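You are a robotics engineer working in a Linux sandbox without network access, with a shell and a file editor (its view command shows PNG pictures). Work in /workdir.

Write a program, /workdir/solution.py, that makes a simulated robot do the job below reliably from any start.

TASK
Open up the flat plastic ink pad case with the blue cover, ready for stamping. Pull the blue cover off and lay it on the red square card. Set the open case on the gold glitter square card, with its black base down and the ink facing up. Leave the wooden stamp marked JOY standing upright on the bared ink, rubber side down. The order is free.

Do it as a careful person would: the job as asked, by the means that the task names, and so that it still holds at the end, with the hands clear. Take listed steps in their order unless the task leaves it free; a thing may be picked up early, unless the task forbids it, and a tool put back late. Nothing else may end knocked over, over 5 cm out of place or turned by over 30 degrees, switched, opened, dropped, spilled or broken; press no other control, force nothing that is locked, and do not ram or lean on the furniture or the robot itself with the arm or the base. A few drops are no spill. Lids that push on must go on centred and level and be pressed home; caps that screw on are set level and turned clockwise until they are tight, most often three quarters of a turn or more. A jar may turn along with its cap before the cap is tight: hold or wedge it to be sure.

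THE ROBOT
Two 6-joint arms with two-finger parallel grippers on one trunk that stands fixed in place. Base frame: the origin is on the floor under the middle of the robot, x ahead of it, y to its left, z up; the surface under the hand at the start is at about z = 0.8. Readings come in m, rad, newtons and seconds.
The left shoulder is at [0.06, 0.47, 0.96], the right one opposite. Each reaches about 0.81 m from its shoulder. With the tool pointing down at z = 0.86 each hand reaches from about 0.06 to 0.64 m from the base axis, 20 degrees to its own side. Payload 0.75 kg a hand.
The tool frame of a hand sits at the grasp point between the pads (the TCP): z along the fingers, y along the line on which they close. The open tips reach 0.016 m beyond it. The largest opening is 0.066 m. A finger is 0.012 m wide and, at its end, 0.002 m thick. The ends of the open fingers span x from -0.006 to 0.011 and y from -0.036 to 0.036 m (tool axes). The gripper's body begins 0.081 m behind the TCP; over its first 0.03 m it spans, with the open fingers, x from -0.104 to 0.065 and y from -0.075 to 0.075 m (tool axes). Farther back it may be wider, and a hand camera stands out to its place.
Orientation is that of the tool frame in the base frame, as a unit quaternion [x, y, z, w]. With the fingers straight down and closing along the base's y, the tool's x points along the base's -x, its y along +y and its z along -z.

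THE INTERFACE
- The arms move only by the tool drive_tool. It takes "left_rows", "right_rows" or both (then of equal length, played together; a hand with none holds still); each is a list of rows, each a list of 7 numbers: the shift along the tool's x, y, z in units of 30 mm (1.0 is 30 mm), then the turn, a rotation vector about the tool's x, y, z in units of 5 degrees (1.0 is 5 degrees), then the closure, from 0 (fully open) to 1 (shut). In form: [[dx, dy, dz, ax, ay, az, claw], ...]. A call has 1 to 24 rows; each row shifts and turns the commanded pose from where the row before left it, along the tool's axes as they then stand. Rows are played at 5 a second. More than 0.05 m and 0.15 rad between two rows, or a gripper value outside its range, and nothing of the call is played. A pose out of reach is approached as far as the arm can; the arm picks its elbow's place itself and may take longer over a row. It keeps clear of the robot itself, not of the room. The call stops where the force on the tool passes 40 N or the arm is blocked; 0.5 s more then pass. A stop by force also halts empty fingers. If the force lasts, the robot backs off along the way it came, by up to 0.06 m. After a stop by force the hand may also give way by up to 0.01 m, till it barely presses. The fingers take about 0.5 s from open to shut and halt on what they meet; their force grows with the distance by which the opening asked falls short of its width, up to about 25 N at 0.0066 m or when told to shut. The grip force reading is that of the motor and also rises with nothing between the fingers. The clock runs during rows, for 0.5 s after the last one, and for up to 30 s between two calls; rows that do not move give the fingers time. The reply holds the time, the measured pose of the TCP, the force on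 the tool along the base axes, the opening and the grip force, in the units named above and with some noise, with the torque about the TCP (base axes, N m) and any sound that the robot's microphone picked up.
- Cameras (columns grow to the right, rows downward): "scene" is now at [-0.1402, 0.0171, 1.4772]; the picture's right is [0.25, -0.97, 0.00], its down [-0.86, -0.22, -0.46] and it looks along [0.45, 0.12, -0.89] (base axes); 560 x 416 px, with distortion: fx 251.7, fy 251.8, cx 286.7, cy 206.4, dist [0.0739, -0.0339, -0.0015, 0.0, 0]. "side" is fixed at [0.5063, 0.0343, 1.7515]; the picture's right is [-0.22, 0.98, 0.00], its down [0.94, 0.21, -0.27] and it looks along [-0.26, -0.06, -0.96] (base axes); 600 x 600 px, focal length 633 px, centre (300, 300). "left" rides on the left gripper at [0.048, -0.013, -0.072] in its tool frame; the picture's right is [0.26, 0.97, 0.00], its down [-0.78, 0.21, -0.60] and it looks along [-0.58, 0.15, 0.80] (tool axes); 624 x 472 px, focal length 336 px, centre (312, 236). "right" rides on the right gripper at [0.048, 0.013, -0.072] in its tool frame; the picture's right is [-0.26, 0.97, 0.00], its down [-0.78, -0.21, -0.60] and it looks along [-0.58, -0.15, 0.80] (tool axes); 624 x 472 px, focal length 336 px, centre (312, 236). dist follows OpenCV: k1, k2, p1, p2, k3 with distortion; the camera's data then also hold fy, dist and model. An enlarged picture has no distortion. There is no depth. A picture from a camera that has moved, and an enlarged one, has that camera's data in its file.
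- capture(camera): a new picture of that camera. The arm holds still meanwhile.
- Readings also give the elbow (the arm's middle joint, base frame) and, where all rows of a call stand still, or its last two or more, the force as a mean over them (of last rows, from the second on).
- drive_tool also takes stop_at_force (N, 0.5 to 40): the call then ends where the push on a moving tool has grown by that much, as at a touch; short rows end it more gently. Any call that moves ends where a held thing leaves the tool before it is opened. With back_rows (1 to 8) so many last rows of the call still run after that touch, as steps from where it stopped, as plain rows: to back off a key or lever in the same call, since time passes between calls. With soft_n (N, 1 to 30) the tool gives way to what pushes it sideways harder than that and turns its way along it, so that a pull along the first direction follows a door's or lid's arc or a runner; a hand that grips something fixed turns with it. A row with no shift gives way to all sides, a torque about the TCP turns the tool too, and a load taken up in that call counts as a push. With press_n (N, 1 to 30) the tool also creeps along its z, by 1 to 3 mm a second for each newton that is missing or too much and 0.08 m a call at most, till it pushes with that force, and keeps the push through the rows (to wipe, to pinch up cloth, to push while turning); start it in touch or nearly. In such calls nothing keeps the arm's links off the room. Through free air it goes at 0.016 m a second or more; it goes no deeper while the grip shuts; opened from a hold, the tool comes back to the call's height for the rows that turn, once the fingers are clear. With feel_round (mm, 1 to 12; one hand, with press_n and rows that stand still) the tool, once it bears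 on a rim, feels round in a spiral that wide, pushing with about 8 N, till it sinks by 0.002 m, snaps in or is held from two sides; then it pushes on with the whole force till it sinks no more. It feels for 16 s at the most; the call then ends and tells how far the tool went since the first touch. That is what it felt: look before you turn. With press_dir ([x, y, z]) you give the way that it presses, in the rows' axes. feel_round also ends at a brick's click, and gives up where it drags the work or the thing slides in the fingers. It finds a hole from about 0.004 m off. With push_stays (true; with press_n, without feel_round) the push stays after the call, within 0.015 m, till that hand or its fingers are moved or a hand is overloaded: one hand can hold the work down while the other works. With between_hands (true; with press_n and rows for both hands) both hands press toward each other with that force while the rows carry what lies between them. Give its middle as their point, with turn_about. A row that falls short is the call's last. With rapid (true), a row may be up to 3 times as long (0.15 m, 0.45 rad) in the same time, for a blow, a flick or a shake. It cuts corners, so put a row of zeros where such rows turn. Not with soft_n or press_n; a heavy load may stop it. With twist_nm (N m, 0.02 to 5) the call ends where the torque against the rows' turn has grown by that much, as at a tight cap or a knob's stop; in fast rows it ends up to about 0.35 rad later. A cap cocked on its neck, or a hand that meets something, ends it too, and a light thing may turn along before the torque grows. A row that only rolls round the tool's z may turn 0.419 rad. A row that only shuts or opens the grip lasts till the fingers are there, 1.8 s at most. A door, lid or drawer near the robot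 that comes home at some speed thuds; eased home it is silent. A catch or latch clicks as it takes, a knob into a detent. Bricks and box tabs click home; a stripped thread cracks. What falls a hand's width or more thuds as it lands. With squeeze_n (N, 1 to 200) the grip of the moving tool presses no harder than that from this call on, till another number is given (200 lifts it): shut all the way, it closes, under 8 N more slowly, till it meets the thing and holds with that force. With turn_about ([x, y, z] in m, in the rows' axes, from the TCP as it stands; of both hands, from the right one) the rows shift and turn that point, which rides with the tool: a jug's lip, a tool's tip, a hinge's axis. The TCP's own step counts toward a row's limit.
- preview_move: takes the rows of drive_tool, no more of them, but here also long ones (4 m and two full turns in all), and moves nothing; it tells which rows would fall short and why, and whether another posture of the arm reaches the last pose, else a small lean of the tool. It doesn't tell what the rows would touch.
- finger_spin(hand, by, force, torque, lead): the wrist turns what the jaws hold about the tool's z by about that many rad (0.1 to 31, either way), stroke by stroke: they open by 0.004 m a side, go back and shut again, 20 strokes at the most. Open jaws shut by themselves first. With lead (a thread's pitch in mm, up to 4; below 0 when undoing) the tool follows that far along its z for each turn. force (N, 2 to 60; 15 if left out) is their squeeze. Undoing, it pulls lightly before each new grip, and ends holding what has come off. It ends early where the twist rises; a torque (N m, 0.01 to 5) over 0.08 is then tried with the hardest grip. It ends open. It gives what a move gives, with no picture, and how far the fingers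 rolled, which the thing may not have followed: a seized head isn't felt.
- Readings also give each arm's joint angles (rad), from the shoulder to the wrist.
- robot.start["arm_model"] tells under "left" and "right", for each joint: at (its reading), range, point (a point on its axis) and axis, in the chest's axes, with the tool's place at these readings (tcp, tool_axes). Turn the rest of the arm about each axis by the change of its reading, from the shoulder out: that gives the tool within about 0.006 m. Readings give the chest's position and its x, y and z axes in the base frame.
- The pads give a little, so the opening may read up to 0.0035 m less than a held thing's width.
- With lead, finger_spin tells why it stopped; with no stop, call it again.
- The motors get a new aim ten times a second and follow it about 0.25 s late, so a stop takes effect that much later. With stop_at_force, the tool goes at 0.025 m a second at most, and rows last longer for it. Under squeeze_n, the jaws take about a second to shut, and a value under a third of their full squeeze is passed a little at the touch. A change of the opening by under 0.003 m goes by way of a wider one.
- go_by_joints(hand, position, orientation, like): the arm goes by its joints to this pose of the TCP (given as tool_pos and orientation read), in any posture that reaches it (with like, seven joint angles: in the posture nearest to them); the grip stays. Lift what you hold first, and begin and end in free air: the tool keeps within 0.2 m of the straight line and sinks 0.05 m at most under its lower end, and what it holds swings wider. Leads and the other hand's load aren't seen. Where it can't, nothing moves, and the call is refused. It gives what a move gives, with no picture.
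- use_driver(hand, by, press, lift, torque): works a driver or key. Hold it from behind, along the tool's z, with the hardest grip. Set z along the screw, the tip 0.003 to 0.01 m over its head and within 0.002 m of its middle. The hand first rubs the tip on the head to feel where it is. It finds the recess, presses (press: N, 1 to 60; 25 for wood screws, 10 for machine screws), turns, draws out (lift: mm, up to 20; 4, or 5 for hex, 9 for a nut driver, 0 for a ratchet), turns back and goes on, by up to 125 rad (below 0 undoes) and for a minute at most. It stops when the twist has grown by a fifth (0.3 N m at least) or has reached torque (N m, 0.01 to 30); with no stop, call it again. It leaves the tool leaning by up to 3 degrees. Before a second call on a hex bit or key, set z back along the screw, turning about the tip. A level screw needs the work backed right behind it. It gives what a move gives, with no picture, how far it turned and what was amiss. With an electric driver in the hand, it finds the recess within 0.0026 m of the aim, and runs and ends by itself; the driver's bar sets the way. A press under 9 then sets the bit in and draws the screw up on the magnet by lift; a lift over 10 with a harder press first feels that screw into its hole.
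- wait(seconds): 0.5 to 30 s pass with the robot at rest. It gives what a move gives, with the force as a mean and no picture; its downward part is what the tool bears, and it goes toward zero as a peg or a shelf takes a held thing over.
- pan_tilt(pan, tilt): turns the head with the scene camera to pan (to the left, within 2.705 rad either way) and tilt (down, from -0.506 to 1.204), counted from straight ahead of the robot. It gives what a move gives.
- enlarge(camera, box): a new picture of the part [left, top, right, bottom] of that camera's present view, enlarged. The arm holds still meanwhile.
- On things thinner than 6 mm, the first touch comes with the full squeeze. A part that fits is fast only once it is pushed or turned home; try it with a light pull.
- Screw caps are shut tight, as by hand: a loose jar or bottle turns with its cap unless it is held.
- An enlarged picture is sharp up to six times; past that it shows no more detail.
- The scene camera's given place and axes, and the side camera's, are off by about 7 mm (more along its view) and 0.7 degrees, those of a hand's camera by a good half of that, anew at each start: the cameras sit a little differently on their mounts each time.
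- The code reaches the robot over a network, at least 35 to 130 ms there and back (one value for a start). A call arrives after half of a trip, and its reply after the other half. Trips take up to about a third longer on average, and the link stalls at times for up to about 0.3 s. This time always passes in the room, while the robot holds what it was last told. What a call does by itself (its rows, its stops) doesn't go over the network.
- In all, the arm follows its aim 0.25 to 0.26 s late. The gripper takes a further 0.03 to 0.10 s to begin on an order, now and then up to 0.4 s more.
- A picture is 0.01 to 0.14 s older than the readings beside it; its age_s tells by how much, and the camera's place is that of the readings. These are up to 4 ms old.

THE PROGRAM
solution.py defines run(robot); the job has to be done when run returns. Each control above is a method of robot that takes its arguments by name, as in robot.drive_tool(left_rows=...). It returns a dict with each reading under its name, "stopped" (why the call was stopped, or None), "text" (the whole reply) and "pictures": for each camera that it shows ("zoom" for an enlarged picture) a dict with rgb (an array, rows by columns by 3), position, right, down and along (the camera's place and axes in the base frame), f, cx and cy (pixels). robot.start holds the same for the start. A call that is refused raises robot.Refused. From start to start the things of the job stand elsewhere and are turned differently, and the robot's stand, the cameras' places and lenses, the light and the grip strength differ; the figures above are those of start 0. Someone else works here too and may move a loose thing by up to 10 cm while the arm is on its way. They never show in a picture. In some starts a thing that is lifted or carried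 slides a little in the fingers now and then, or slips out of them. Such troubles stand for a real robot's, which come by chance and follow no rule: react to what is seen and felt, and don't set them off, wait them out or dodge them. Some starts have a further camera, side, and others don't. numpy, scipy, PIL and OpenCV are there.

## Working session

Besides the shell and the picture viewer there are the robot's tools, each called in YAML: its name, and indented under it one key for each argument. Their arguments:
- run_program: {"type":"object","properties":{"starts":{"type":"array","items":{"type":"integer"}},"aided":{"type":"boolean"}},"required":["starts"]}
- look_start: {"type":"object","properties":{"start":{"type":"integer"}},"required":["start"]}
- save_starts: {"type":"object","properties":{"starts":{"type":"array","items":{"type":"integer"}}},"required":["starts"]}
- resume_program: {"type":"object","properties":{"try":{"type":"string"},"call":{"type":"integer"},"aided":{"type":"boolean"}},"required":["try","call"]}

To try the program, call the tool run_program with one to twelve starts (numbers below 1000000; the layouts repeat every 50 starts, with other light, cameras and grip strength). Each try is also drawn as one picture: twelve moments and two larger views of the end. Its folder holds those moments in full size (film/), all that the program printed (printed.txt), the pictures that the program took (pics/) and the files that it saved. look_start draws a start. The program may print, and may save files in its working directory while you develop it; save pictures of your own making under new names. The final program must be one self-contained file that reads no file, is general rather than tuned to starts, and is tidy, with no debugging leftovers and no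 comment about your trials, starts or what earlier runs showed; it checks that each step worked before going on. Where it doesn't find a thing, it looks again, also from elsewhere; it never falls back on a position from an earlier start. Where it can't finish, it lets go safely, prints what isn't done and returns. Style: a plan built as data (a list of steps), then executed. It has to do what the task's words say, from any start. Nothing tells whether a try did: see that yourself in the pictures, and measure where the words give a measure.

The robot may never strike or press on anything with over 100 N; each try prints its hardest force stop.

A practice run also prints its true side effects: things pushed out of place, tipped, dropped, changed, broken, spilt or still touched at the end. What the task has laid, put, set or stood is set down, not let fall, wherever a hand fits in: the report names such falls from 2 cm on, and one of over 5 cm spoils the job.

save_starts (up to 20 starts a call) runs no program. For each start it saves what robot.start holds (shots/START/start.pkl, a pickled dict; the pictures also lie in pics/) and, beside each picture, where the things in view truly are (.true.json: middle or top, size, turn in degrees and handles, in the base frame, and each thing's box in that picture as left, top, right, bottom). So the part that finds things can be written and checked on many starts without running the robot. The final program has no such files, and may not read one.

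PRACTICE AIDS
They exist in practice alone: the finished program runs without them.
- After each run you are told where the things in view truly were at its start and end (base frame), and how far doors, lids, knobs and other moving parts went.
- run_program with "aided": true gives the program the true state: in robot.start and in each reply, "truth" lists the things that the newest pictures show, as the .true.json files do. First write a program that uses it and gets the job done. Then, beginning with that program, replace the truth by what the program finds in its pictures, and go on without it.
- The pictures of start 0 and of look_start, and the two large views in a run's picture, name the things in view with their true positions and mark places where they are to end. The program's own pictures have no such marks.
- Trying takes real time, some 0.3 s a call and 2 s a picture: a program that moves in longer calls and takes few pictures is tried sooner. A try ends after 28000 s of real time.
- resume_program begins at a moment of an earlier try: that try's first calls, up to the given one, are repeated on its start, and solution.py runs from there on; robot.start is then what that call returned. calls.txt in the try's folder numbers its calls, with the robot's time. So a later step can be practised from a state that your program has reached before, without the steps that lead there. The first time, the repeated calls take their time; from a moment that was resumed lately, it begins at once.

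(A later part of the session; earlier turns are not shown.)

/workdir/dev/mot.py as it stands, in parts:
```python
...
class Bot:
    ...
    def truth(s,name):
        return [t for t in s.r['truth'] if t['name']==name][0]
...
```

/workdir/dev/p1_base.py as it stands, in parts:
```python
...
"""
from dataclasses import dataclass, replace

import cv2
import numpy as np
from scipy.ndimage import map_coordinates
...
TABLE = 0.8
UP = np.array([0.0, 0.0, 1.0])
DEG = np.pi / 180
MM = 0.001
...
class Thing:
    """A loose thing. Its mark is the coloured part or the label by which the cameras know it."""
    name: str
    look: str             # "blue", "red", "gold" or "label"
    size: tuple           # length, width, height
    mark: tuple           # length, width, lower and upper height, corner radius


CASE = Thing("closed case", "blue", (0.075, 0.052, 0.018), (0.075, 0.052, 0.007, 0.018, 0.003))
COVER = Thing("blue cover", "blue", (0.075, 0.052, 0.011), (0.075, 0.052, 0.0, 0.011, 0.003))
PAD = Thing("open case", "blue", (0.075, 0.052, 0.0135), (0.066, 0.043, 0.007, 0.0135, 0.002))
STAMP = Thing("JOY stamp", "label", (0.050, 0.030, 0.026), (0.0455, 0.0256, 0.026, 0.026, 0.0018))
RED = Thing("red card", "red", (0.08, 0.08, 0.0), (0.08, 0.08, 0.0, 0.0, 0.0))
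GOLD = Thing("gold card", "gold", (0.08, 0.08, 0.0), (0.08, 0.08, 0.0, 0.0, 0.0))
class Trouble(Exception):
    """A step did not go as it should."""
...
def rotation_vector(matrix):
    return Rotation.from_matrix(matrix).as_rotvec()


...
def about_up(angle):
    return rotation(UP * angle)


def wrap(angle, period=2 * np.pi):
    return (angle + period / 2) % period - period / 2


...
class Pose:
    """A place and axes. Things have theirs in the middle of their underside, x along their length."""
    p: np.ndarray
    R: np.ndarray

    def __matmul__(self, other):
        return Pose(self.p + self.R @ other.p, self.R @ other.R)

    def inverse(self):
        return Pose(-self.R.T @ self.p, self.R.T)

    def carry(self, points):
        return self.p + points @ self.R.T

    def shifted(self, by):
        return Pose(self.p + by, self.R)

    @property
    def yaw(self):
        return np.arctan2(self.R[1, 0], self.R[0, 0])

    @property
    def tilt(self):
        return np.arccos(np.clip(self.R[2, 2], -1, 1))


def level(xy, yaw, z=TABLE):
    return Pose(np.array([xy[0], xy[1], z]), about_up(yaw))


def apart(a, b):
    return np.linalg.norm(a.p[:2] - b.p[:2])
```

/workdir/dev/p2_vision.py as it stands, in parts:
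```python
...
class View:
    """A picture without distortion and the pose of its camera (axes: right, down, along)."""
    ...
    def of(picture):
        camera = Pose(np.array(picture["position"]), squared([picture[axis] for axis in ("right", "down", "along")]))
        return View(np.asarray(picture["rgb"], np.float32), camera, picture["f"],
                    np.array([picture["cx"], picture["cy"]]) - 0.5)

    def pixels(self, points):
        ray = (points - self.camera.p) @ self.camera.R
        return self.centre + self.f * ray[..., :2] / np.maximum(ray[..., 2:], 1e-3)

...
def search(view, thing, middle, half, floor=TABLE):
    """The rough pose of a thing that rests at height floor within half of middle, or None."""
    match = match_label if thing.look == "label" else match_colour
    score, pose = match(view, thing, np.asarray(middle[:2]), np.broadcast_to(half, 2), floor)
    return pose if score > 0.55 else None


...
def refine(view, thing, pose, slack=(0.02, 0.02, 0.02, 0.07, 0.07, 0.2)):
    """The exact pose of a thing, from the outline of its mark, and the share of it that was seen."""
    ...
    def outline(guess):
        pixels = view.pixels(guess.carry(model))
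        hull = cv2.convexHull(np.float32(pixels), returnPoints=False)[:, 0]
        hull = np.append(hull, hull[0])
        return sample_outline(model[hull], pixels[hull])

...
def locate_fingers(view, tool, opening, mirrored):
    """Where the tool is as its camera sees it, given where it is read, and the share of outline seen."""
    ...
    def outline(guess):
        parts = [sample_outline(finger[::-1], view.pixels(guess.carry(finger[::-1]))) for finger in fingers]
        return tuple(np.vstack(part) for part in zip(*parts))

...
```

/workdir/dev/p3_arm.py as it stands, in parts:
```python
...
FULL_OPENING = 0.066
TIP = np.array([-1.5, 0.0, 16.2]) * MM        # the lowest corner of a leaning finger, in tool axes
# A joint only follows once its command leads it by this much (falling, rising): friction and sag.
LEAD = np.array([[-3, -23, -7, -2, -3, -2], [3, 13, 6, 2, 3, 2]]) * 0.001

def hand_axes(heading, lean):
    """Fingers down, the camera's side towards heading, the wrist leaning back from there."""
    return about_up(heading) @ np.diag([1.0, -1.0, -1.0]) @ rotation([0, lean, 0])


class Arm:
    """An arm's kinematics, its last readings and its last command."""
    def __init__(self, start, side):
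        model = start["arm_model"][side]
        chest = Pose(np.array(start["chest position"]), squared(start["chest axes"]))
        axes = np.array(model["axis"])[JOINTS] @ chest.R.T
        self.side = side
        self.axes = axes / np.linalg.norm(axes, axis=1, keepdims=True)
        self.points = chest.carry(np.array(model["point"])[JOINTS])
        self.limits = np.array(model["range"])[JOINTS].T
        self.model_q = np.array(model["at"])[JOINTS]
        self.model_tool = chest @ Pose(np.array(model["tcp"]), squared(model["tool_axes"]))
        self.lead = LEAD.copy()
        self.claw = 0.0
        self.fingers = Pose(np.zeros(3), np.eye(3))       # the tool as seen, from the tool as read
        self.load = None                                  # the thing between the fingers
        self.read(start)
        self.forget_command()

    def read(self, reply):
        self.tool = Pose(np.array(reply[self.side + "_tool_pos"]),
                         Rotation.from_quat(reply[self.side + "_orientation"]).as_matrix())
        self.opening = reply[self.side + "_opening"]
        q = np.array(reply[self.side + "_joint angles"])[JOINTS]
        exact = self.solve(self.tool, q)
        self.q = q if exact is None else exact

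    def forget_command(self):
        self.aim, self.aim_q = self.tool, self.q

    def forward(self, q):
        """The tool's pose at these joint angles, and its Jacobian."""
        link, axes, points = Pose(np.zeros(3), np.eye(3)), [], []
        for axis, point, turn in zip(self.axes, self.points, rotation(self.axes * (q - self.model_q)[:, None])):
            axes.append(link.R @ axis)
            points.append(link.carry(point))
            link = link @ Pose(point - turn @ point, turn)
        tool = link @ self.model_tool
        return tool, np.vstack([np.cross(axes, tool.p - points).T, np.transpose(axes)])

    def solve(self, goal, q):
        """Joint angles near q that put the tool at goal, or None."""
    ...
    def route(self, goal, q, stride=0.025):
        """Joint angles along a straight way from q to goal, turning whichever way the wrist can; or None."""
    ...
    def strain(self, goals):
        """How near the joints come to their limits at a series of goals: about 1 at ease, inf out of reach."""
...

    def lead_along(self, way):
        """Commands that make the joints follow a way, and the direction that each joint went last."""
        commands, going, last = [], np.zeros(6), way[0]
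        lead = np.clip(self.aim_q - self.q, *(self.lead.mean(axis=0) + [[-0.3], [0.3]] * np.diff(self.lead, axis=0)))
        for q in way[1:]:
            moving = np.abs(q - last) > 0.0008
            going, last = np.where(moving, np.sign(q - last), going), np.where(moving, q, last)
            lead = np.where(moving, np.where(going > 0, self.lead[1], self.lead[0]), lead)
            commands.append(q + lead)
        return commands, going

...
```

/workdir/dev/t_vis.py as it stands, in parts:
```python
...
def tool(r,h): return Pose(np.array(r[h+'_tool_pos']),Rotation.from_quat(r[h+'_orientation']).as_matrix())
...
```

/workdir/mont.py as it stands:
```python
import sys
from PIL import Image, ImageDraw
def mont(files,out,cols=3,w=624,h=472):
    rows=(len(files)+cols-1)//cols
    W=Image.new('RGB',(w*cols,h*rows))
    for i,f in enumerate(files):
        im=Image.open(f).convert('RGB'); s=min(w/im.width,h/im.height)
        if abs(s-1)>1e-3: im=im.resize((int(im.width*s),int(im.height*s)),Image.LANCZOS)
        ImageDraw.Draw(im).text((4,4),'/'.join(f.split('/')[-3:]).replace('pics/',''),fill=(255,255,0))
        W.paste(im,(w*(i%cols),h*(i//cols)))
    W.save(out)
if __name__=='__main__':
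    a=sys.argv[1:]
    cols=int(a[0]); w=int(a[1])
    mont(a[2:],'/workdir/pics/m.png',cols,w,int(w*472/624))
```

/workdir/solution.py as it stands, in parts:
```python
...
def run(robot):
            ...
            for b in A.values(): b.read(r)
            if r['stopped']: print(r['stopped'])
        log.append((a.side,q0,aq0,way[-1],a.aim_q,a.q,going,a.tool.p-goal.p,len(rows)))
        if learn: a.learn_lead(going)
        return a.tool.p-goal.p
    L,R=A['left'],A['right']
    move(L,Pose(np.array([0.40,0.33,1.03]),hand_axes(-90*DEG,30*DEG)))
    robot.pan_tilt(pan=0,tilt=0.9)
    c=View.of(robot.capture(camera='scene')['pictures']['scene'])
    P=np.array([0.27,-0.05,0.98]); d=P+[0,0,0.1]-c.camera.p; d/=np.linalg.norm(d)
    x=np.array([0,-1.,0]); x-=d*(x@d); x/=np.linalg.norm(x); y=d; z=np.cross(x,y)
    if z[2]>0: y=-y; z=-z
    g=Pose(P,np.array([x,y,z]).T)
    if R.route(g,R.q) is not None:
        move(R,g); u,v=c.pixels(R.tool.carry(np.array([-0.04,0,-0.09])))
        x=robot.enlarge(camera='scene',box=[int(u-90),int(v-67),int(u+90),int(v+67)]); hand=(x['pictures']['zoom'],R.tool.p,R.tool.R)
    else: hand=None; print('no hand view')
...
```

View /workdir/pics/side.png

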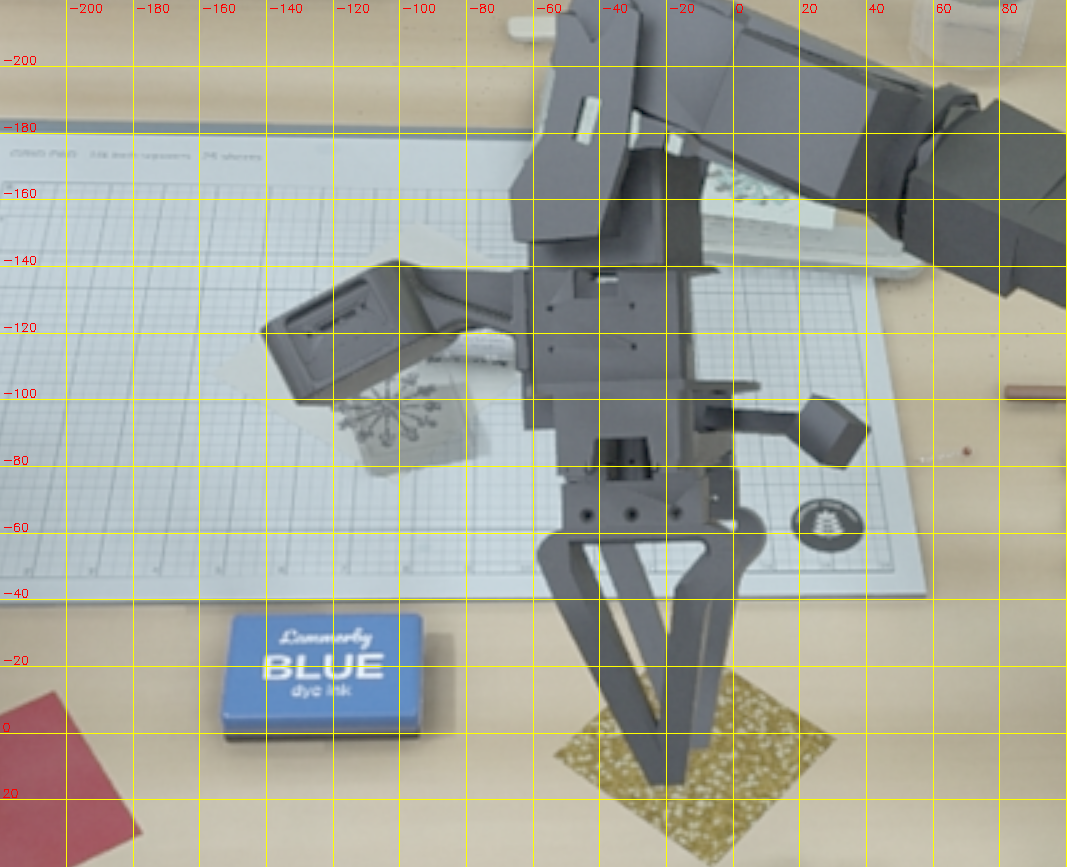

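```bash
cd /workdir; python - <<'E'
p='/workdir/dev/p3_arm.py'; s=open(p).read()
a=s.index('    def lead_along(self, way):')
s=s[:a]+'''    def rows_along(self, way):
        """Rows that make the joints follow a way: each command leads its joint in the way it goes."""
        rows, last, lead = [], way[0], np.clip(self.aim_q - self.q, *LEAD)
        for q in way[1:]:
            moving = np.abs(q - last) > 0.001
            lead = np.where(moving, np.where(q > last, LEAD[1], LEAD[0]), lead)
            last = np.where(moving, q, last)
            rows += self.rows_to(q + lead)
        return rows

    def rows_to(self, q):
        """Rows for drive_tool that take the command to these joint angles."""
        step = self.aim.inverse() @ self.forward(q)[0]
        count = int(max(np.linalg.norm(step.p) / 0.045, np.linalg.norm(rotation_vector(step.R)) / 0.13)) + 1
        rows = []
        for part in np.linspace(self.aim_q, q, count + 1)[1:]:
            aim = self.forward(part)[0]
            step, self.aim, self.aim_q = self.aim.inverse() @ aim, aim, part
            rows.append(np.r_[step.p / 0.03, rotation_vector(step.R) / (5 * DEG), self.claw].tolist())
        return rows
'''
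s=s.replace("        self.lead = LEAD.copy()\n","")
s=s.replace("[[-3, -23, -7, -2, -3, -2], [3, 13, 6, 2, 3, 2]]","[[-3, -27, -7, -3, -4, -3], [3, 11, 8, 3, 4, 3]]")
open(p,'w').write(s)
p='/workdir/dev/p1_base.py'; s=open(p).read()
s=s.replace('''    @property
    def yaw(self):''','''    def turned(self, angle):
        return Pose(self.p, self.R @ about_up(angle))

    @property
    def yaw(self):''')
s=s.replace('''    mark: tuple           # length, width, lower and upper height, corner radius
''','''    mark: tuple           # length, width, lower and upper height, corner radius

    @property
    def symmetry(self):
        """The least turn after which it has the same outline."""
        return np.pi / 2 if self.size[0] == self.size[1] else np.pi
''')
open(p,'w').write(s)
E
cat > dev/p4_job.py <<'E'


# ---------------------------------------------------------------- handling

@dataclass(frozen=True)
class Grip:
    """A hold across a thing's width, with the camera's side of the hand towards the thing's x."""
    back: float           # how far the fingertips stand back from the thing's middle
    height: float         # of the fingertips above the thing's underside
    lean: float
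    squeeze: float        # newtons

    @property
    def pose(self):
        axes = hand_axes(0.0, self.lean)
        return Pose(np.array([-self.back, 0.0, self.height]) - axes @ TIP, axes)


HOLD_BASE = Grip(0.009, 0.0005, 33 * DEG, 6.5)
PULL_COVER = Grip(0.017, 0.0105, 35 * DEG, 25.0)
CARRY_TIPS = {CASE: 0.003, COVER: 0.003, PAD: 0.002, STAMP: 0.013}
CARRY_HEIGHT = 0.034
PARKS = {"left": Pose(np.array([0.39, 0.33, 1.03]), hand_axes(-90 * DEG, 30 * DEG)),
         "right": Pose(np.array([0.39, -0.33, 1.03]), hand_axes(90 * DEG, 30 * DEG))}
TILES = [(0.39, -0.27), (0.39, 0.03), (0.39, 0.33)]


class Bench:
    """The robot at its table, and where its head camera last saw the things."""

    def __init__(self, robot):
        self.robot = robot
        self.left, self.right = self.arms = [Arm(robot.start, side) for side in ("left", "right")]
        self.seen = {}

    # ------------------------------------------------------------ moving

    def drive(self, arm, rows, **options):
        for first in range(0, len(rows), 24):
            reply = self.robot.drive_tool(**{arm.side + "_rows": rows[first:first + 24]}, **options)
            for each in self.arms:
                each.read(reply)
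                if reply["stopped"]:
                    each.forget_command()
            if reply["stopped"]:
                raise Trouble(reply["stopped"])
            for each in self.arms:
                if each.load and each.opening < each.load.size[1] - 0.008:
                    raise Trouble(f"the {each.load.name} has left the {each.side} hand")

    def move(self, arm, goal, stride=0.025):
        way = arm.route(goal, arm.q, stride)
        if way is None:
            raise Trouble(f"the {arm.side} hand can't get to {np.round(goal.p, 2)}")
        self.drive(arm, arm.rows_along(way))

    def nudge(self, arm, shift):
        jacobian = arm.forward(arm.aim_q)[1]
        self.drive(arm, arm.rows_to(arm.aim_q + np.linalg.solve(jacobian, np.r_[shift, 0, 0, 0])))

    def settle(self, arm, goal, within=MM):
        """Creep onto a pose from above, so that the joints' friction acts the same way throughout."""
        for _ in range(10):
            miss = goal.p - arm.tool.p
            twist = np.linalg.norm(rotation_vector(goal.R.T @ arm.tool.R))
            if miss[2] > within:
                self.move(arm, goal.shifted(UP * 0.009), 0.012)
            elif np.linalg.norm(miss) > 0.007 or twist > 2 * DEG:
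                self.move(arm, goal.shifted(UP * 0.003), 0.012)
            elif miss[2] < -within or np.linalg.norm(miss[:2]) > 2 * within:
                self.nudge(arm, miss * 0.9)
            else:
                return

    def touch_down(self, arm, deepest):
        """Lower the hand in small steps till it stops following."""
        heights = [arm.tool.p[2]]
        self.move(arm, arm.tool.shifted(UP * -0.003))
        while heights[0] - arm.tool.p[2] < deepest:
            heights.append(arm.tool.p[2])
            if len(heights) > 2 and heights[-3] - heights[-1] < 0.0018:
                return
            self.nudge(arm, UP * -0.003)

    def set_fingers(self, arm, opening, **options):
        arm.claw = 1 - opening / FULL_OPENING
        self.drive(arm, [[0.0] * 6 + [arm.claw]] * 3, **options)

    def release(self, arm):
        arm.load = None
        self.set_fingers(arm, min(arm.opening + 0.016, FULL_OPENING))

    def withdraw(self, arm):
        """Take the open hand up and back from where it worked, and park it."""
        if arm.tool.p[2] < TABLE + 0.1:
            self.move(arm, arm.tool.shifted(UP * 0.03 - arm.tool.R[:, 2] * 0.04), 0.015)
        arm.claw = 0.0
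        if np.linalg.norm(arm.tool.p - PARKS[arm.side].p) > 0.03:
            self.move(arm, PARKS[arm.side], 0.03)

    def let_go(self):
        """Set down whatever is held, open both hands and park them."""
        for action in (self.set_down_here, self.withdraw):
            for arm in self.arms:
                try:
                    action(arm)
                except Trouble as trouble:
                    print(f"While letting go: {trouble}")

    def set_down_here(self, arm):
        load, arm.load = arm.load, None
        try:
            if load and arm.opening > 0.02:
                self.touch_down(arm, 0.07)
        finally:
            if arm.claw == 1:
                self.set_fingers(arm, FULL_OPENING)

    # ------------------------------------------------------------ looking

    def picture(self, camera):
        return View.of(self.robot.capture(camera=camera)["pictures"][camera])

    def calibrate(self, arm):
        """Find the fingers in the hand's own camera, which sits a little differently each time."""
        views = [(self.picture(arm.side), arm.tool)]
        self.withdraw(arm)
        views.append((self.picture(arm.side), arm.tool))
        fits = [(tool, *locate_fingers(view, tool, arm.opening, arm is self.right)) for view, tool in views]
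        offsets = [(tool.inverse() @ fit).p for tool, fit, share in fits if share > 0.7]
        if offsets:
            arm.fingers = Pose(np.mean(offsets, axis=0), np.eye(3))

    def tiles(self):
        self.robot.pan_tilt(pan=0.0, tilt=0.9)
        whole = self.picture("scene")
        for x, y in TILES:
            corners = whole.pixels(np.array([[x + dx, y + dy, TABLE] for dx in (-0.2, 0.2) for dy in (-0.2, 0.2)]))
            box = np.r_[corners.min(axis=0), corners.max(axis=0)].astype(int).tolist()
            yield View.of(self.robot.enlarge(camera="scene", box=box)["pictures"]["zoom"]), (x, y)

    def survey(self):
        self.seen = overview(list(self.tiles()), self.seen)

    def where(self, thing):
        if thing not in self.seen:
            raise Trouble(f"the {thing.name} is not in sight")
        return self.seen[thing]

    def sight(self, arm, thing, guess, near=False):
        """A thing's pose as this hand's camera sees it, facing the same way as the guess."""
        view = self.picture(arm.side)
        pose = measure(view, thing, guess, near)
        if pose is None:
            raise Trouble(f"the {thing.name} is not where it was seen")
        return pose.turned(round((guess.yaw - pose.yaw) / thing.symmetry) * thing.symmetry)

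    # ------------------------------------------------------------ gripping and placing

    def hover(self, arm, thing, pose, grip):
        """Look at a thing from above its grip; returns its pose as this hand sees it."""
        self.move(arm, arm.reading_for(pose @ grip.pose).shifted(UP * (0.07 - grip.height)))
        return self.sight(arm, thing, pose)

    def take(self, arm, thing, pose, grip):
        """Steer the fingers round a thing by the hand's camera and shut them; returns its pose."""
        arm.claw = 1 - min(thing.size[1] + 0.018, FULL_OPENING) / FULL_OPENING
        clear = thing.size[2] - grip.height + 0.008
        height = clear
        for _ in range(8):
            self.settle(arm, arm.reading_for(pose @ grip.pose).shifted(UP * height), 0.002 if height else 0.0008)
            pose = self.sight(arm, thing, pose, near=True)
            off = (pose @ grip.pose).inverse() @ arm.tool @ arm.fingers
            along, across, above = grip.pose.R @ off.p - UP * height
            askew = abs(np.linalg.norm(rotation_vector(off.R)))
            if max(abs(along), abs(across)) > 0.005 or askew > 5 * DEG:
                if not height:
                    self.move(arm, arm.tool.shifted(UP * clear))
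                height = clear
            elif height:
                height = 0.0
            elif abs(above) < 0.0013 and abs(across) < 0.003:
                break
        else:
            raise Trouble(f"the {arm.side} hand does not come to rest at the {thing.name}")
        self.set_fingers(arm, 0.0, squeeze_n=grip.squeeze)
        if abs(arm.opening - thing.size[1]) > 0.005:
            raise Trouble(f"the {arm.side} hand has not got the {thing.name}")
        arm.load, arm.held = thing, arm.tool.inverse() @ pose
        return pose

    def check_load(self, arm):
        """See how the load lies in the fingers: it may have slid."""
        arm.held = arm.tool.inverse() @ self.sight(arm, arm.load, arm.tool @ arm.held, near=True)

    def aim_at(self, arm, target, pose, floor):
        """Where the load has to go to lie on a target that it hides: look past it from both sides."""
        hand = (Pose(np.r_[pose.p[:2], floor + CARRY_HEIGHT], pose.R) @ arm.held.inverse())
        aside = pose.R[:, 1] * (arm.load.size[1] + target.size[1]) * 0.6 * (1, 1, 0)
        first = np.sign(aside @ (arm.tool.p - hand.p))
        looks = []
        for side in (first, -first):
            if arm.strain([hand.shifted(side * aside)]) < np.inf:
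                self.move(arm, hand.shifted(side * aside), 0.018)
                pose = self.sight(arm, target, pose)
                looks.append(pose.p)
                hand = Pose(np.r_[pose.p[:2], floor + CARRY_HEIGHT], hand.R @ arm.held.R) @ arm.held.inverse()
        if not looks or np.linalg.norm(looks[0] - looks[-1]) > 0.025:
            raise Trouble(f"the {target.name} can't be made out from the {arm.side} hand")
        return Pose(np.mean(looks, axis=0), pose.R)

    def put(self, arm, pose, target=None):
        """Carry the load low over the table to a pose, or onto the target that was seen there."""
        floor = (arm.tool @ arm.held).p[2] if arm.floor is None else arm.floor
        rise = floor + CARRY_HEIGHT - (arm.tool @ arm.held).p[2]
        self.move(arm, arm.tool.shifted(UP * (rise + 0.003)), 0.012)
        self.check_load(arm)
        pose = Pose(np.r_[pose.p[:2], floor], pose.R)
        if target:
            pose = self.aim_at(arm, target, pose, floor).shifted(UP * target.size[2])
        self.move(arm, Pose(np.r_[pose.p[:2], floor + CARRY_HEIGHT], pose.R) @ arm.held.inverse(), 0.018)
        self.check_load(arm)
        self.settle(arm, pose.shifted(UP * 0.007) @ arm.held.inverse())
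        self.touch_down(arm, 0.025)
        self.release(arm)
        self.withdraw(arm)

    def transfer(self, thing, ends, target=None):
        """Move a thing to one of these (cost, pose) ends, by whichever hand and hold suits best."""
        options = []
        for arm in self.arms:
            if arm.load is thing:
                options += [(cost + arm.strain([end @ arm.held.inverse()]) + abs(wrap(end.yaw - (arm.tool @ arm.held).yaw)) * 0.2,
                             arm, None, None, end) for cost, end in ends]
        if not options:
            for arm, turn, lean in product(self.arms, (0, np.pi), (20 * DEG, 32 * DEG)):
                start, grip = self.where(thing).turned(turn), Grip(0.002, CARRY_TIPS[thing], lean, 18.0)
                if arm.strain([start @ grip.pose]) < np.inf:
                    options += [(cost + arm.strain([start @ grip.pose, end @ grip.pose]) + abs(wrap(end.yaw - start.yaw)) * 0.2,
                                 arm, start, grip, end) for cost, end in ends]
        cost, arm, start, grip, end = min(options, key=lambda option: option[0], default=(np.inf,) * 5)
        if cost == np.inf:
            raise Trouble(f"no hand reaches with the {thing.name}")
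        if grip:
            arm.floor = self.take(arm, thing, self.hover(arm, thing, start, grip), grip).p[2]
        self.put(arm, end, target)

    def stack(self, thing, target):
        pose = self.where(target)
        self.transfer(thing, [(0.0, pose.turned(turn)) for turn in np.arange(0, 6, target.symmetry)], target)

    def rests_on(self, thing, target, within):
        return thing in self.seen and target in self.seen and apart(self.seen[thing], self.seen[target]) < within

    # ------------------------------------------------------------ opening the case

    def facing_left(self, pose):
        return pose if np.sin(pose.yaw) > 0 else pose.turned(np.pi)

    def strain_of_opening(self, pose):
        pose = self.facing_left(pose)
        return max(self.right.strain([pose @ HOLD_BASE.pose]), self.left.strain([pose.turned(np.pi) @ PULL_COVER.pose]))

    def is_open(self):
        return PAD in self.seen

    def case_in_reach(self):
        return self.is_open() or CASE in self.seen and self.strain_of_opening(self.seen[CASE]) < 1.6

    def centre_case(self):
        others = [pose for thing, pose in self.seen.items() if thing is not CASE]
        spots = [level((x, y), 90 * DEG) for x in np.arange(0.30, 0.42, 0.02) for y in np.arange(-0.08, 0.13, 0.02)]
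        spots.sort(key=lambda spot: sum(max(0.0, 0.11 - apart(spot, other)) for other in others) * 10 + apart(spot, level((0.37, 0.03), 0)))
        spot = next(spot for spot in spots if self.strain_of_opening(spot) < 1.4)
        self.transfer(CASE, [(0.0, spot), (0.0, spot.turned(np.pi))])

    def uncover(self):
        """The right hand holds the case down while the left one pulls the cover up."""
        left, right = self.arms
        case = self.facing_left(self.where(CASE))
        cover = self.hover(left, CASE, case.turned(np.pi), PULL_COVER)
        self.move(left, left.tool.shifted(left.tool.R[:, 2] * -0.05 - cover.R[:, 0] * 0.08))
        self.take(right, CASE, self.hover(right, CASE, case, HOLD_BASE), HOLD_BASE)
        self.move(right, right.tool.shifted(UP * -0.004))
        self.move(left, left.reading_for(cover @ PULL_COVER.pose).shifted(UP * 0.02 - cover.R[:, 0] * 0.03))
        cover = self.take(left, CASE, cover, PULL_COVER)
        start = left.tool.p[2] - right.tool.p[2]
        self.move(left, left.tool.shifted(UP * 0.004))
        for _ in range(12):
            if left.tool.p[2] - right.tool.p[2] - start > 0.014:
                break
            self.nudge(left, UP * 0.004)
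        else:
            raise Trouble("the cover does not come off")
        left.load, left.held, left.floor = COVER, left.held @ Pose(UP * 0.007, np.eye(3)), cover.p[2]
        rise = cover.p[2] + CARRY_HEIGHT - (left.tool @ left.held).p[2]
        self.move(left, left.tool.shifted(UP * rise - cover.R[:, 0] * 0.015), 0.012)
        self.move(left, left.tool.shifted(-cover.R[:, 0] * 0.05), 0.012)
        self.release(right)
        self.withdraw(right)
        self.seen[PAD] = self.seen.pop(CASE)


# ---------------------------------------------------------------- the plan

@dataclass(frozen=True)
class Step:
    name: str
    do: Callable
    done: Callable


def stacking(name, thing, target, within):
    return Step(name, lambda bench: bench.stack(thing, target), lambda bench: bench.rests_on(thing, target, within))


PLAN = [
    Step("bring the closed case within reach of both hands", Bench.centre_case, Bench.case_in_reach),
    Step("pull the blue cover off", Bench.uncover, Bench.is_open),
    stacking("lay the cover on the red card", COVER, RED, 0.012),
    stacking("set the open case on the gold card", PAD, GOLD, 0.012),
    stacking("stand the JOY stamp on the ink", STAMP, PAD, 0.008),
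]
TRIES = 4


def run(robot):
    bench = Bench(robot)
    for arm in bench.arms:
        bench.calibrate(arm)
    bench.survey()
    tries = dict.fromkeys(PLAN, 0)
    while (step := next((step for step in PLAN if not step.done(bench)), None)) and tries[step] < TRIES:
        tries[step] += 1
        print(f"Step: {step.name}")
        try:
            step.do(bench)
        except Trouble as trouble:
            print(f"Trouble: {trouble}")
            bench.let_go()
        if not any(arm.load for arm in bench.arms):
            bench.survey()
    bench.let_go()
    missing = [step.name for step in PLAN if not step.done(bench)]
    print("Not done: " + "; ".join(missing) if missing else "All done.")
E
python - <<'E'
p='/workdir/dev/p3_arm.py'; s=open(p).read()
s=s.replace('''        self.load = None                                  # the thing between the fingers
''','''        self.load = None                                  # the thing between the fingers,
        self.held = None                                  # its pose in the tool's axes
        self.floor = None                                 # and the table's height where it was taken
''')
s=s.replace('''    def forward(self, q):''','''    def reading_for(self, pose):
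        """What the tool must read for its camera to see the fingers at this pose."""
        return pose @ self.fingers.inverse()

    def forward(self, q):''')
open(p,'w').write(s)
p='/workdir/dev/p1_base.py'; s=open(p).read()
s=s.replace("from dataclasses import dataclass, replace\n","from dataclasses import dataclass, replace\nfrom itertools import product\nfrom typing import Callable\n")
open(p,'w').write(s)
p='/workdir/dev/p2_vision.py'; s=open(p).read()
s+='''

def measure(view, thing, guess, near):
    """The pose of a thing in a hand's picture, or None. If near, it is likely to be just at the guess."""
    if near:
        pose, share = refine(view, thing, guess)
        if share > 0.7:
            return pose
    rough = search(view, thing, guess.p, 0.12, guess.p[2])
    if rough is None or thing is GOLD:
        return rough
    pose, share = refine(view, thing, rough)
    return pose if share > 0.4 else None


def overview(views, before):
    """Where the things are in the head camera's pictures."""
    def best(thing, floor=TABLE):
        match = match_label if thing.look == "label" else match_colour
        score, pose, view = max(((*match(view, thing, np.array(middle), np.array([0.2, 0.2]), floor), view) for view, middle in views), key=lambda x: x[0])
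        print('   ', thing.name, '%.2f' % score, pose and np.round(pose.p * 1000))
        return pose if score > 0.45 else None
    seen = {thing: best(thing) for thing in (RED, GOLD, STAMP)}
    if PAD in before:
        seen[COVER] = best(COVER)
        seen[PAD] = before[PAD]
    else:
        seen[CASE] = best(CASE)
    return {thing: pose for thing, pose in seen.items() if pose}
'''
open(p,'w').write(s)
E
cat > dev/tail.py <<'E'


# ---- development wrapper
import pickle, traceback, time
np.set_printoptions(precision=1, suppress=True, linewidth=200)
TN = {'closed case': 'blue ink pad', 'open case': 'blue ink pad', 'blue cover': 'blue ink pad lid', 'JOY stamp': 'joy stamp', 'red card': 'red square card', 'gold card': 'gold glitter card'}
class Proxy:
    def __init__(s, robot):
        s._r = robot; s.start = robot.start; s.Refused = robot.Refused; s.truth = {}; s.n = 0; s.log = []; s.last = robot.start; s.f = open('trace.txt', 'w')
        for t in robot.start.get('truth', []): s.truth[t['name']] = t
    def __getattr__(s, name):
        def call(**kw):
            r = getattr(s._r, name)(**kw); s.n += 1
            for t in r.get('truth', []): s.truth[t['name']] = t
            if name == 'drive_tool':
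                h = 'left' if 'left_rows' in kw else 'right'; s.last = r
                s.note('  %s %2d rows -> %s op %.1f F %s | other z %.1f op %.1f %s' % (h[0], len(kw[h + '_rows']), np.array(r[h + '_tool_pos']) * 1000, r[h + '_opening'] * 1000, np.array(r[h + '_contact_force']),
                       r[('left' if h == 'right' else 'right') + '_tool_pos'][2] * 1000, r[('left' if h == 'right' else 'right') + '_opening'] * 1000, r['text'] if r['stopped'] or 'sound' in r['text'] or 'short' in r['text'] else ''))
            return r
        return call
    def note(s, text):
        s.f.write('%3d %s\n' % (s.n, text)); s.f.flush()
PX = None
def fmt(p): return 'None' if p is None else '%s yaw %.1f tilt %s' % (p.p * 1000, p.yaw / DEG, p.R[:2, 2] / DEG)
def tr(name):
    t = PX.truth.get(TN[name]); return t and '%s y%d t%d' % (np.round(np.array(t['centre']) * 1000).astype(int).tolist(), t['yaw'], t['tilt'])
def pack(v): return (np.uint8(v.rgb), v.camera.p, v.camera.R, v.f, v.centre)
_measure, _overview, _run, _print = measure, overview, run, print
def print(*a):
    _print(*a); PX.note(' '.join(map(str, a)))
def measure(view, thing, guess, *a, **k):
    p = _measure(view, thing, guess, *a, **k)
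    PX.log.append(('hand', PX.n, pack(view), thing.name, (guess.p, guess.R), a, p and (p.p, p.R), dict(PX.truth)))
    PX.note('SEE %s %s | guess off %s | true %s' % (thing.name, fmt(p), p and (p.p - guess.p) * 1000, tr(thing.name)))
    return p
def overview(views, *a):
    s = _overview(views, *a)
    PX.log.append(('head', PX.n, [(pack(v), m) for v, m in views], {t.name: (p.p, p.R) for t, p in s.items()}, dict(PX.truth)))
    for t, p in s.items(): PX.note('HEAD %s %s | true %s' % (t.name, fmt(p), tr(t.name)))
    return s
def run(robot):
    global PX
    PX = Proxy(robot)
    try: _run(PX)
    finally: pickle.dump(PX.log, open('log.pkl', 'wb'))
E
cat > build.sh <<'E'
#!/bin/bash
cd /workdir; cat dev/p1_base.py dev/p2_vision.py dev/p3_arm.py dev/p4_job.py > solution.py
[ "$1" = dev ] && cat dev/tail.py >> solution.py
python -c "import ast;ast.parse(open('solution.py').read())"; python -m pyflakes solution.py 2>/dev/null; wc -l solution.py
E
chmod +x build.sh; sed -i 's/^TRIES = 4/TRIES = 1/' dev/p4_job.py; ./build.sh dev; python --version
```

```text
893 solution.py
Python 3.13.15
```

run_program:
  starts: [1]
  aided: true

```text
start 1: the program ran to its end; ended at 109 s after 104 calls; force stops 0; side effects: none; picture: runs/013_start1/film.png
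truly, at the start (base frame, m): blue ink pad middle [0.42, 0.07, 0.807], turned -90.0 degrees; red square card middle [0.367, 0.188, 0.8], turned 31.0 degrees; gold glitter card middle [0.389, -0.075, 0.8], turned 138.0 degrees; joy stamp middle [0.291, -0.108, 0.813], turned 112.0 degrees; blue ink pad lid middle [0.42, 0.07, 0.812], turned -90.0 degrees; small acrylic block middle [0.562, 0.042, 0.809], turned -75.0 degrees; medium silver snowflake middle [0.577, 0.052, 0.804], turned -88.0 degrees; teal sparkle pen middle [0.477, -0.315, 0.806], turned 92.0 degrees; glue nozzle middle [0.617, 0.062, 0.816], turned -5.0 degrees; silver sparkle pen middle [0.514, -0.318, 0.806], turned 95.0 degrees; fine-tip glue bottle middle [0.614, 0.022, 0.816], turned -5.0 degrees; small silver snowflake middle [0.619, 0.083, 0.804], turned -67.0 degrees; white card panel middle [0.618, 0.045, 0.804], turned -129.0 degrees; grid paper pad middle [0.624, 0.039, 0.802], turned -90.0 degrees; teal pen cap middle [0.479, -0.37, 0.806], turned 92.0 degrees; large acrylic block middle [0.505, 0.325, 0.806], turned -82.0 degrees
truly, at the end (base frame, m): blue ink pad middle [0.36, 0.066, 0.807], turned -92.0 degrees; red square card middle [0.372, 0.189, 0.8], turned 31.0 degrees; gold glitter card middle [0.389, -0.075, 0.8], turned 138.0 degrees; joy stamp middle [0.291, -0.108, 0.813], turned 112.0 degrees; teal sparkle pen middle [0.477, -0.315, 0.806], turned 92.0 degrees; teal pen cap middle [0.479, -0.37, 0.806], turned 92.0 degrees; large acrylic block middle [0.505, 0.325, 0.806], turned -82.0 degrees; silver sparkle pen middle [0.514, -0.318, 0.806], turned 95.0 degrees; silver pen cap middle [0.519, -0.374, 0.806], turned 95.0 degrees; gold sparkle pen middle [0.551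, -0.322, 0.806], turned 98.0 degrees; blue ink pad lid middle [0.327, 0.166, 0.805], turned -58.0 degrees; gold pen cap middle [0.558, -0.377, 0.806], turned 98.0 degrees; white background card middle [0.52, 0.45, 0.8], turned -94.0 degrees; medium snowflake die middle [0.495, -0.475, 0.8], turned -90.0 degrees; wax picker middle [0.585, -0.297, 0.804], turned -3.0 degrees; cream note card middle [0.605, 0.325, 0.8], turned -87.0 degrees
    red card 0.92 [378. 218. 800.]
    gold card 0.77 [402. -50. 800.]
    JOY stamp 0.95 [302. -85. 800.]
    closed case 0.72 [432.  98. 800.]
Step: bring the closed case within reach of both hands
    red card 0.92 [378. 218. 800.]
    gold card 0.76 [402. -50. 800.]
    JOY stamp 0.95 [302. -85. 800.]
    closed case 0.78 [374.  88. 800.]
Step: pull the blue cover off
Step: lay the cover on the red card
Trouble: the red card is not where it was seen
    red card 0.70 [384. 220. 800.]
    gold card 0.76 [402. -50. 800.]
    JOY stamp 0.95 [302. -85. 800.]
    blue cover 0.82 [374.  94. 800.]
Not done: lay the cover on the red card; set the open case on the gold card; stand the JOY stamp on the ink
```

```bash
cd /workdir; cut -c1-170 runs/013_start1/trace.txt; python mont.py 4 440 $(ls runs/013_start1/pics/*_{left,right}.png | sort | tail -n 16)
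```

```text
  2   l 18 rows -> [ 388.7  331.  1033.2] op 66.0 F [16.5 -1.1  3.8] | other z 1048.0 op 66.0 
  5   r 18 rows -> [ 389.6 -330.8 1032.3] op 66.0 F [16.8  2.1  3.8] | other z 1032.9 op 66.0 
 11     red card 0.92 [378. 218. 800.]
 11     gold card 0.77 [402. -50. 800.]
 11     JOY stamp 0.95 [302. -85. 800.]
 11     closed case 0.72 [432.  98. 800.]
 11 HEAD red card [378. 218. 800.] yaw 33.0 tilt [0. 0.] | true [367, 188, 800] y31 t0
 11 HEAD gold card [402. -50. 800.] yaw 48.0 tilt [0. 0.] | true [389, -75, 800] y138 t0
 11 HEAD JOY stamp [301.7 -85.4 800. ] yaw 112.0 tilt [0. 0.] | true [291, -108, 813] y112 t0
 11 HEAD closed case [432.  98. 800.] yaw 90.0 tilt [0. 0.] | true [420, 70, 807] y-90 t0
 11 Step: bring the closed case within reach of both hands
 12   l 11 rows -> [428.4 105.  885.4] op 66.0 F [-10.    9.1   2. ] | other z 1031.8 op 66.0 
 13 SEE closed case [422.5  67.8 801.3] yaw 91.3 tilt [-2.1  0.3] | guess off [ -9.5 -30.2   1.3] | true [420, 70, 807] y-90 t0
 14   l  5 rows -> [422.   76.5 844.2] op 66.0 F [ 4.2 -2.1  6.5] | other z 1031.9 op 66.0 
 15   l  1 rows -> [421.7  76.  839.7] op 66.0 F [1.9 0.3 6.1] | other z 1031.9 op 66.0 
 16 SEE closed case [420.3  68.5 801.7] yaw -88.7 tilt [-2.2  0.2] | guess off [-2.2  0.6  0.4] | true [420, 70, 807] y-90 t0
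 17   l  2 rows -> [419.2  74.9 822.9] op 66.0 F [ 4.6 -2.4  5.9] | other z 1032.0 op 66.0 
 18   l  1 rows -> [418.2  75.  818.3] op 66.0 F [ 3.8 -3.4  6. ] | other z 1032.0 op 66.0 
 19   l  1 rows -> [419.1  76.7 816.2] op 66.0 F [ 1.4 -2.3  8.2] | other z 1032.1 op 66.0 
 20 SEE closed case [419.6  69.1 801.5] yaw -88.6 tilt [-2.3  0.4] | guess off [-0.7  0.6 -0.2] | true [420, 70, 807] y-90 t0
 21   l  3 rows -> [419.3  76.9 816.1] op 51.7 F [ 4.  -3.1  9.2] | other z 1032.3 op 66.0 
 22   l  4 rows -> [417.9  78.1 852. ] op 51.7 F [ -2.1   0.2 -10.2] | other z 1032.5 op 66.0 
 23 SEE closed case [416.7  70.8 836.9] yaw -88.8 tilt [-2.3  0.8] | guess off [-1.4  0.5 -0.6] | true [417, 72, 842] y-90 t0
 24   l  4 rows -> [362.5  65.4 851.9] op 51.7 F [ 14.3 -11.8  -7.6] | other z 1032.6 op 66.0 
 25 SEE closed case [360.3  58.2 836.6] yaw -89.8 tilt [0.2 0.1] | guess off [-0.3 -0.1 -0.1] | true [361, 60, 842] y-91 t3
 26   l  3 rows -> [361.2  66.2 828.8] op 51.7 F [ 3.5 -3.1  6.4] | other z 1032.7 op 66.0 
 27   l  1 rows -> [362.5  67.3 823.9] op 51.7 F [ 2.6 -2.9  5.8] | other z 1032.7 op 66.0 
 28   l  1 rows -> [362.4  67.4 821.7] op 51.7 F [-0.4  1.2  6.2] | other z 1032.8 op 66.0 
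 29   l  1 rows -> [362.7  67.5 819.6] op 51.7 F [ 2.  -0.9  5.6] | other z 1032.9 op 66.0 
 30   l  1 rows -> [362.5  67.6 817.2] op 51.7 F [-0.7  0.8  7.5] | other z 1032.9 op 66.0 
 31   l  1 rows -> [363.   67.2 817. ] op 51.7 F [-0.4  2.4  8.4] | other z 1033.0 op 66.0 
 32   l  1 rows -> [363.7  66.8 816.6] op 51.3 F [-4.8  7.4 13.5] | other z 1033.1 op 66.0 
 33   l  3 rows -> [363.4  66.6 816.9] op 65.3 F [ 1.5 -1.8  1.4] | other z 1033.3 op 66.0 
 34   l  5 rows -> [360.9  87.1 882. ] op 65.6 F [ 12.3 -12.9  -6.7] | other z 1033.4 op 66.0 
 35   l 10 rows -> [ 388.5  331.7 1031.9] op 65.6 F [ 1.3 -2.  -9.4] | other z 1033.6 op 66.0 
 40     red card 0.92 [378. 218. 800.]
 40     gold card 0.76 [402. -50. 800.]
 40     JOY stamp 0.95 [302. -85. 800.]
 40     closed case 0.78 [374.  88. 800.]
 40 HEAD red card [378. 218. 800.] yaw 33.0 tilt [0. 0.] | true [367, 188, 800] y31 t0
 40 HEAD gold card [402. -50. 800.] yaw 48.0 tilt [0. 0.] | true [389, -75, 800] y138 t0
 40 HEAD JOY stamp [301.7 -85.4 800. ] yaw 112.0 tilt [0. 0.] | true [291, -108, 813] y112 t0
 40 HEAD closed case [374.  88. 800.] yaw 87.0 tilt [0. 0.] | true [363, 60, 807] y-92 t0
 40 Step: pull the blue cover off
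 41   l 11 rows -> [375.7 112.9 882.7] op 65.6 F [-12.1   9.4   3.1] | other z 1034.3 op 66.0 
 42 SEE closed case [365.4  58.9 799.1] yaw 89.6 tilt [-0.6 -1.7] | guess off [ -8.6 -29.1  -0.9] | true [363, 60, 807] y-92 t0
 43   l  5 rows -> [376.4 220.  928.2] op 65.6 F [14.6 -7.1 -4.3] | other z 1034.6 op 66.0 
 44   r 18 rows -> [370.2  71.3 876.3] op 66.0 F [-13.  -19.3   0.8] | other z 928.6 op 65.6 
 45 SEE closed case [369.4  62.2 811.6] yaw 91.4 tilt [-1.8 -1.4] | guess off [ -4.6 -25.8  11.6] | true [363, 60, 807] y-92 t0
 46   r  4 rows -> [367.6  43.3 842.3] op 66.0 F [14.3 18.7 -5.4] | other z 928.7 op 65.6 
 47 SEE closed case [368.3  61.1 812.7] yaw 90.9 tilt [-1.7 -1.9] | guess off [-1.1 -1.1  1.1] | true [363, 60, 807] y-92 t0
 48   r  2 rows -> [365.7  43.5 821.7] op 66.0 F [3.6 3.6 5.3] | other z 928.8 op 65.6 
 49   r  1 rows -> [365.2  43.8 818.8] op 66.0 F [-5.3 -9.8  8.1] | other z 928.8 op 65.6 
 50   r  1 rows -> [365.3  43.9 818.8] op 66.0 F [-4.  -8.6  9.6] | other z 928.9 op 65.6 
 51   r  1 rows -> [365.4  44.1 818.8] op 65.6 F [ -6.1 -12.    9.8] | other z 929.0 op 65.6 
 52   r  1 rows -> [365.4  44.3 818.7] op 65.6 F [ -3.2 -10.7  11.1] | other z 929.0 op 65.6 
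 53 SEE closed case [368.2  60.5 812.4] yaw 90.7 tilt [-1.9 -1.7] | guess off [-0.1 -0.6 -0.3] | true [363, 60, 807] y-92 t0
 54   r  3 rows -> [364.4  47.3 819. ] op 51.7 F [ -6.7 -10.9   7.5] | other z 929.3 op 65.6 
 55   r  1 rows -> [364.9  48.1 819. ] op 51.7 F [ 0.4 -2.4  9.4] | other z 929.4 op 65.6 
 56   l  6 rows -> [364.  112.5 846.5] op 65.6 F [-10.2   9.2   4.9] | other z 818.9 op 51.7 
 57   l  3 rows -> [365.1  82.2 843.1] op 65.6 F [-10.5  11.8   3.2] | other z 818.9 op 51.7 
 58   l  1 rows -> [365.8  81.5 837. ] op 65.6 F [-10.4  10.7   5.2] | other z 818.9 op 51.7 
 59 SEE closed case [363.   62.1 800.7] yaw -90.6 tilt [-2.1 -0.8] | guess off [-2.4  3.2  1.6] | true [362, 63, 807] y-92 t0
 60   l  2 rows -> [363.9  84.9 827.9] op 65.6 F [ 4.5 -2.7  5. ] | other z 818.9 op 51.7 
 61   l  1 rows -> [363.3  84.9 825.1] op 65.6 F [ 3.9 -1.8  6.5] | other z 818.9 op 52.0 
 62   l  1 rows -> [362.3  85.4 822.7] op 65.6 F [ 4.  -2.1  6.2] | other z 818.9 op 52.0 
 63 SEE closed case [362.5  62.9 800.3] yaw -90.5 tilt [-1.9 -0.2] | guess off [-0.4  0.8 -0.3] | true [362, 63, 807] y-92 t0
 64   l  3 rows -> [363.5  86.4 822.1] op 51.3 F [2.7 0.1 4.6] | other z 818.9 op 51.7 
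 65   l  1 rows -> [362.8  87.  822.7] op 51.3 F [ -1.7   1.9 -15.8] | other z 818.8 op 52.0 
 66   l  1 rows -> [362.   87.7 823.1] op 51.3 F [  3.8  -2.9 -18.9] | other z 819.1 op 52.0 
 67   l  1 rows -> [361.6  88.2 824.8] op 51.3 F [  4.6  -4.6 -19.7] | other z 819.2 op 52.0 
 68   l  1 rows -> [361.4  88.4 827.2] op 51.3 F [  4.1  -4.6 -20.5] | other z 819.3 op 52.0 
 69   l  1 rows -> [361.   88.5 830.2] op 51.3 F [  4.9  -5.  -20.5] | other z 819.4 op 52.0 
 70   l  1 rows -> [362.7  85.6 846.9] op 51.3 F [-1.1  1.2 -9.9] | other z 819.2 op 51.3 
 71   l  2 rows -> [361.9  99.9 851.5] op 51.3 F [ 12.5 -12.5  -7.1] | other z 819.2 op 51.3 
 72   l  5 rows -> [362.5 149.3 853.8] op 51.3 F [ 12.  -10.9  -7.8] | other z 819.2 op 51.3 
 73   r  3 rows -> [364.4  49.8 818.8] op 65.3 F [-3.1 -4.7  7.3] | other z 853.8 op 51.3 
 74   r  5 rows -> [363.1  27.2 878.6] op 65.6 F [12.2 16.2 -5.6] | other z 854.2 op 51.3 
 75   r 13 rows -> [ 389.5 -329.2 1030.9] op 65.6 F [ 0.6  1.8 -8.7] | other z 854.4 op 51.3 
 75 Step: lay the cover on the red card
 76   l  1 rows -> [359.9 150.4 853.2] op 51.3 F [ 2.3 -1.6  4.6] | other z 1031.4 op 65.6 
 77 SEE blue cover [358.4 127.  838.8] yaw -90.0 tilt [-1.3  1.5] | guess off [-0.2  0.5 -0.3] | true [359, 126, 845] y-92 t2
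 78   l  9 rows -> [302.3 193.4 854.9] op 51.3 F [11.6 -9.1 -4.6] | other z 1032.4 op 65.6 
 79 SEE red card None | guess off None | true [367, 188, 800] y31 t0
 79 Trouble: the red card is not where it was seen
 80   l  1 rows -> [302.7 192.1 855.6] op 51.3 F [0.8 0.5 1.6] | other z 1032.7 op 65.6 
 81   l  1 rows -> [302.7 192.1 851.5] op 51.3 F [-0.8 -1.6  2. ] | other z 1033.0 op 65.6 
 82   l  1 rows -> [303.  192.  847.8] op 51.3 F [-0.6 -2.8  2.9] | other z 1033.3 op 65.6 
 83   l  1 rows -> [302.3 192.8 845.3] op 51.3 F [-1.3 -2.7  2. ] | other z 1033.5 op 65.6 
 84   l  1 rows -> [303.2 193.3 842.3] op 51.3 F [-1.2 -2.2  2.1] | other z 1033.8 op 65.6 
 85   l  1 rows -> [302.9 193.3 839.3] op 51.3 F [ 0.  -3.8  3.3] | other z 1034.0 op 65.6 
 86   l  1 rows -> [303.7 192.8 836. ] op 51.3 F [1.  0.3 2. ] | other z 1034.3 op 65.6 
 87   l  1 rows -> [303.8 193.7 832.6] op 51.3 F [-0.2 -2.2  3.7] | other z 1034.3 op 65.6 
 88   l  1 rows -> [304.  193.7 828.9] op 51.3 F [-0.3 -2.7  5.9] | other z 1034.4 op 65.6 
 89   l  1 rows -> [304.  193.8 826.3] op 51.3 F [-0.3 -3.1  4.9] | other z 1034.6 op 65.6 
 90   l  1 rows -> [304.  193.6 823.3] op 51.3 F [-0.3 -3.4  5.9] | other z 1034.8 op 65.6 
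 91   l  1 rows -> [304.1 193.4 819.8] op 51.3 F [ 0.9 -3.7  6.2] | other z 1034.9 op 65.6 
 92   l  1 rows -> [303.6 193.6 816.1] op 51.3 F [-0.6 -2.6  6.2] | other z 1035.1 op 65.6 
 93   l  1 rows -> [303.8 193.6 813.5] op 51.3 F [ 0.1 -3.6  6.3] | other z 1035.2 op 65.6 
 94   l  1 rows -> [303.9 193.4 811.6] op 51.3 F [-2.3 -1.1  8.4] | other z 1035.3 op 65.6 
 95   l  1 rows -> [304.5 192.2 811. ] op 51.3 F [-4.   0.  12.4] | other z 1035.6 op 65.6 
 96   l  1 rows -> [305.4 191.3 810.3] op 51.3 F [-7.8  4.  19.9] | other z 1035.7 op 65.6 
 97   l  3 rows -> [308.5 193.4 810.2] op 65.3 F [-4.3  6.6 16.9] | other z 1035.9 op 65.6 
 98   l  5 rows -> [296.1 212.5 875.1] op 66.0 F [  8.7 -12.6  -3.8] | other z 1036.1 op 65.6 
 99   l  8 rows -> [ 389.8  332.7 1030. ] op 66.0 F [-14.2  -0.4  -6. ] | other z 1036.4 op 65.6 
104     red card 0.70 [384. 220. 800.]
104     gold card 0.76 [402. -50. 800.]
104     JOY stamp 0.95 [302. -85. 800.]
104     blue cover 0.82 [374.  94. 800.]
104 HEAD red card [384. 220. 800.] yaw 33.0 tilt [0. 0.] | true [372, 189, 800] y31 t0
104 HEAD gold card [402. -50. 800.] yaw 48.0 tilt [0. 0.] | true [389, -75, 800] y138 t0
104 HEAD JOY stamp [301.7 -85.4 800. ] yaw 112.0 tilt [0. 0.] | true [291, -108, 813] y112 t0
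104 HEAD blue cover [374.  94. 800.] yaw 90.0 tilt [0. 0.] | true [327, 166, 805] y-58 t1
104 HEAD open case [374.  88. 800.] yaw 87.0 tilt [0. 0.] | true [360, 66, 807] y-92 t0
104 Not done: lay the cover on the red card; set the open case on the gold card; stand the JOY stamp on the ink
```

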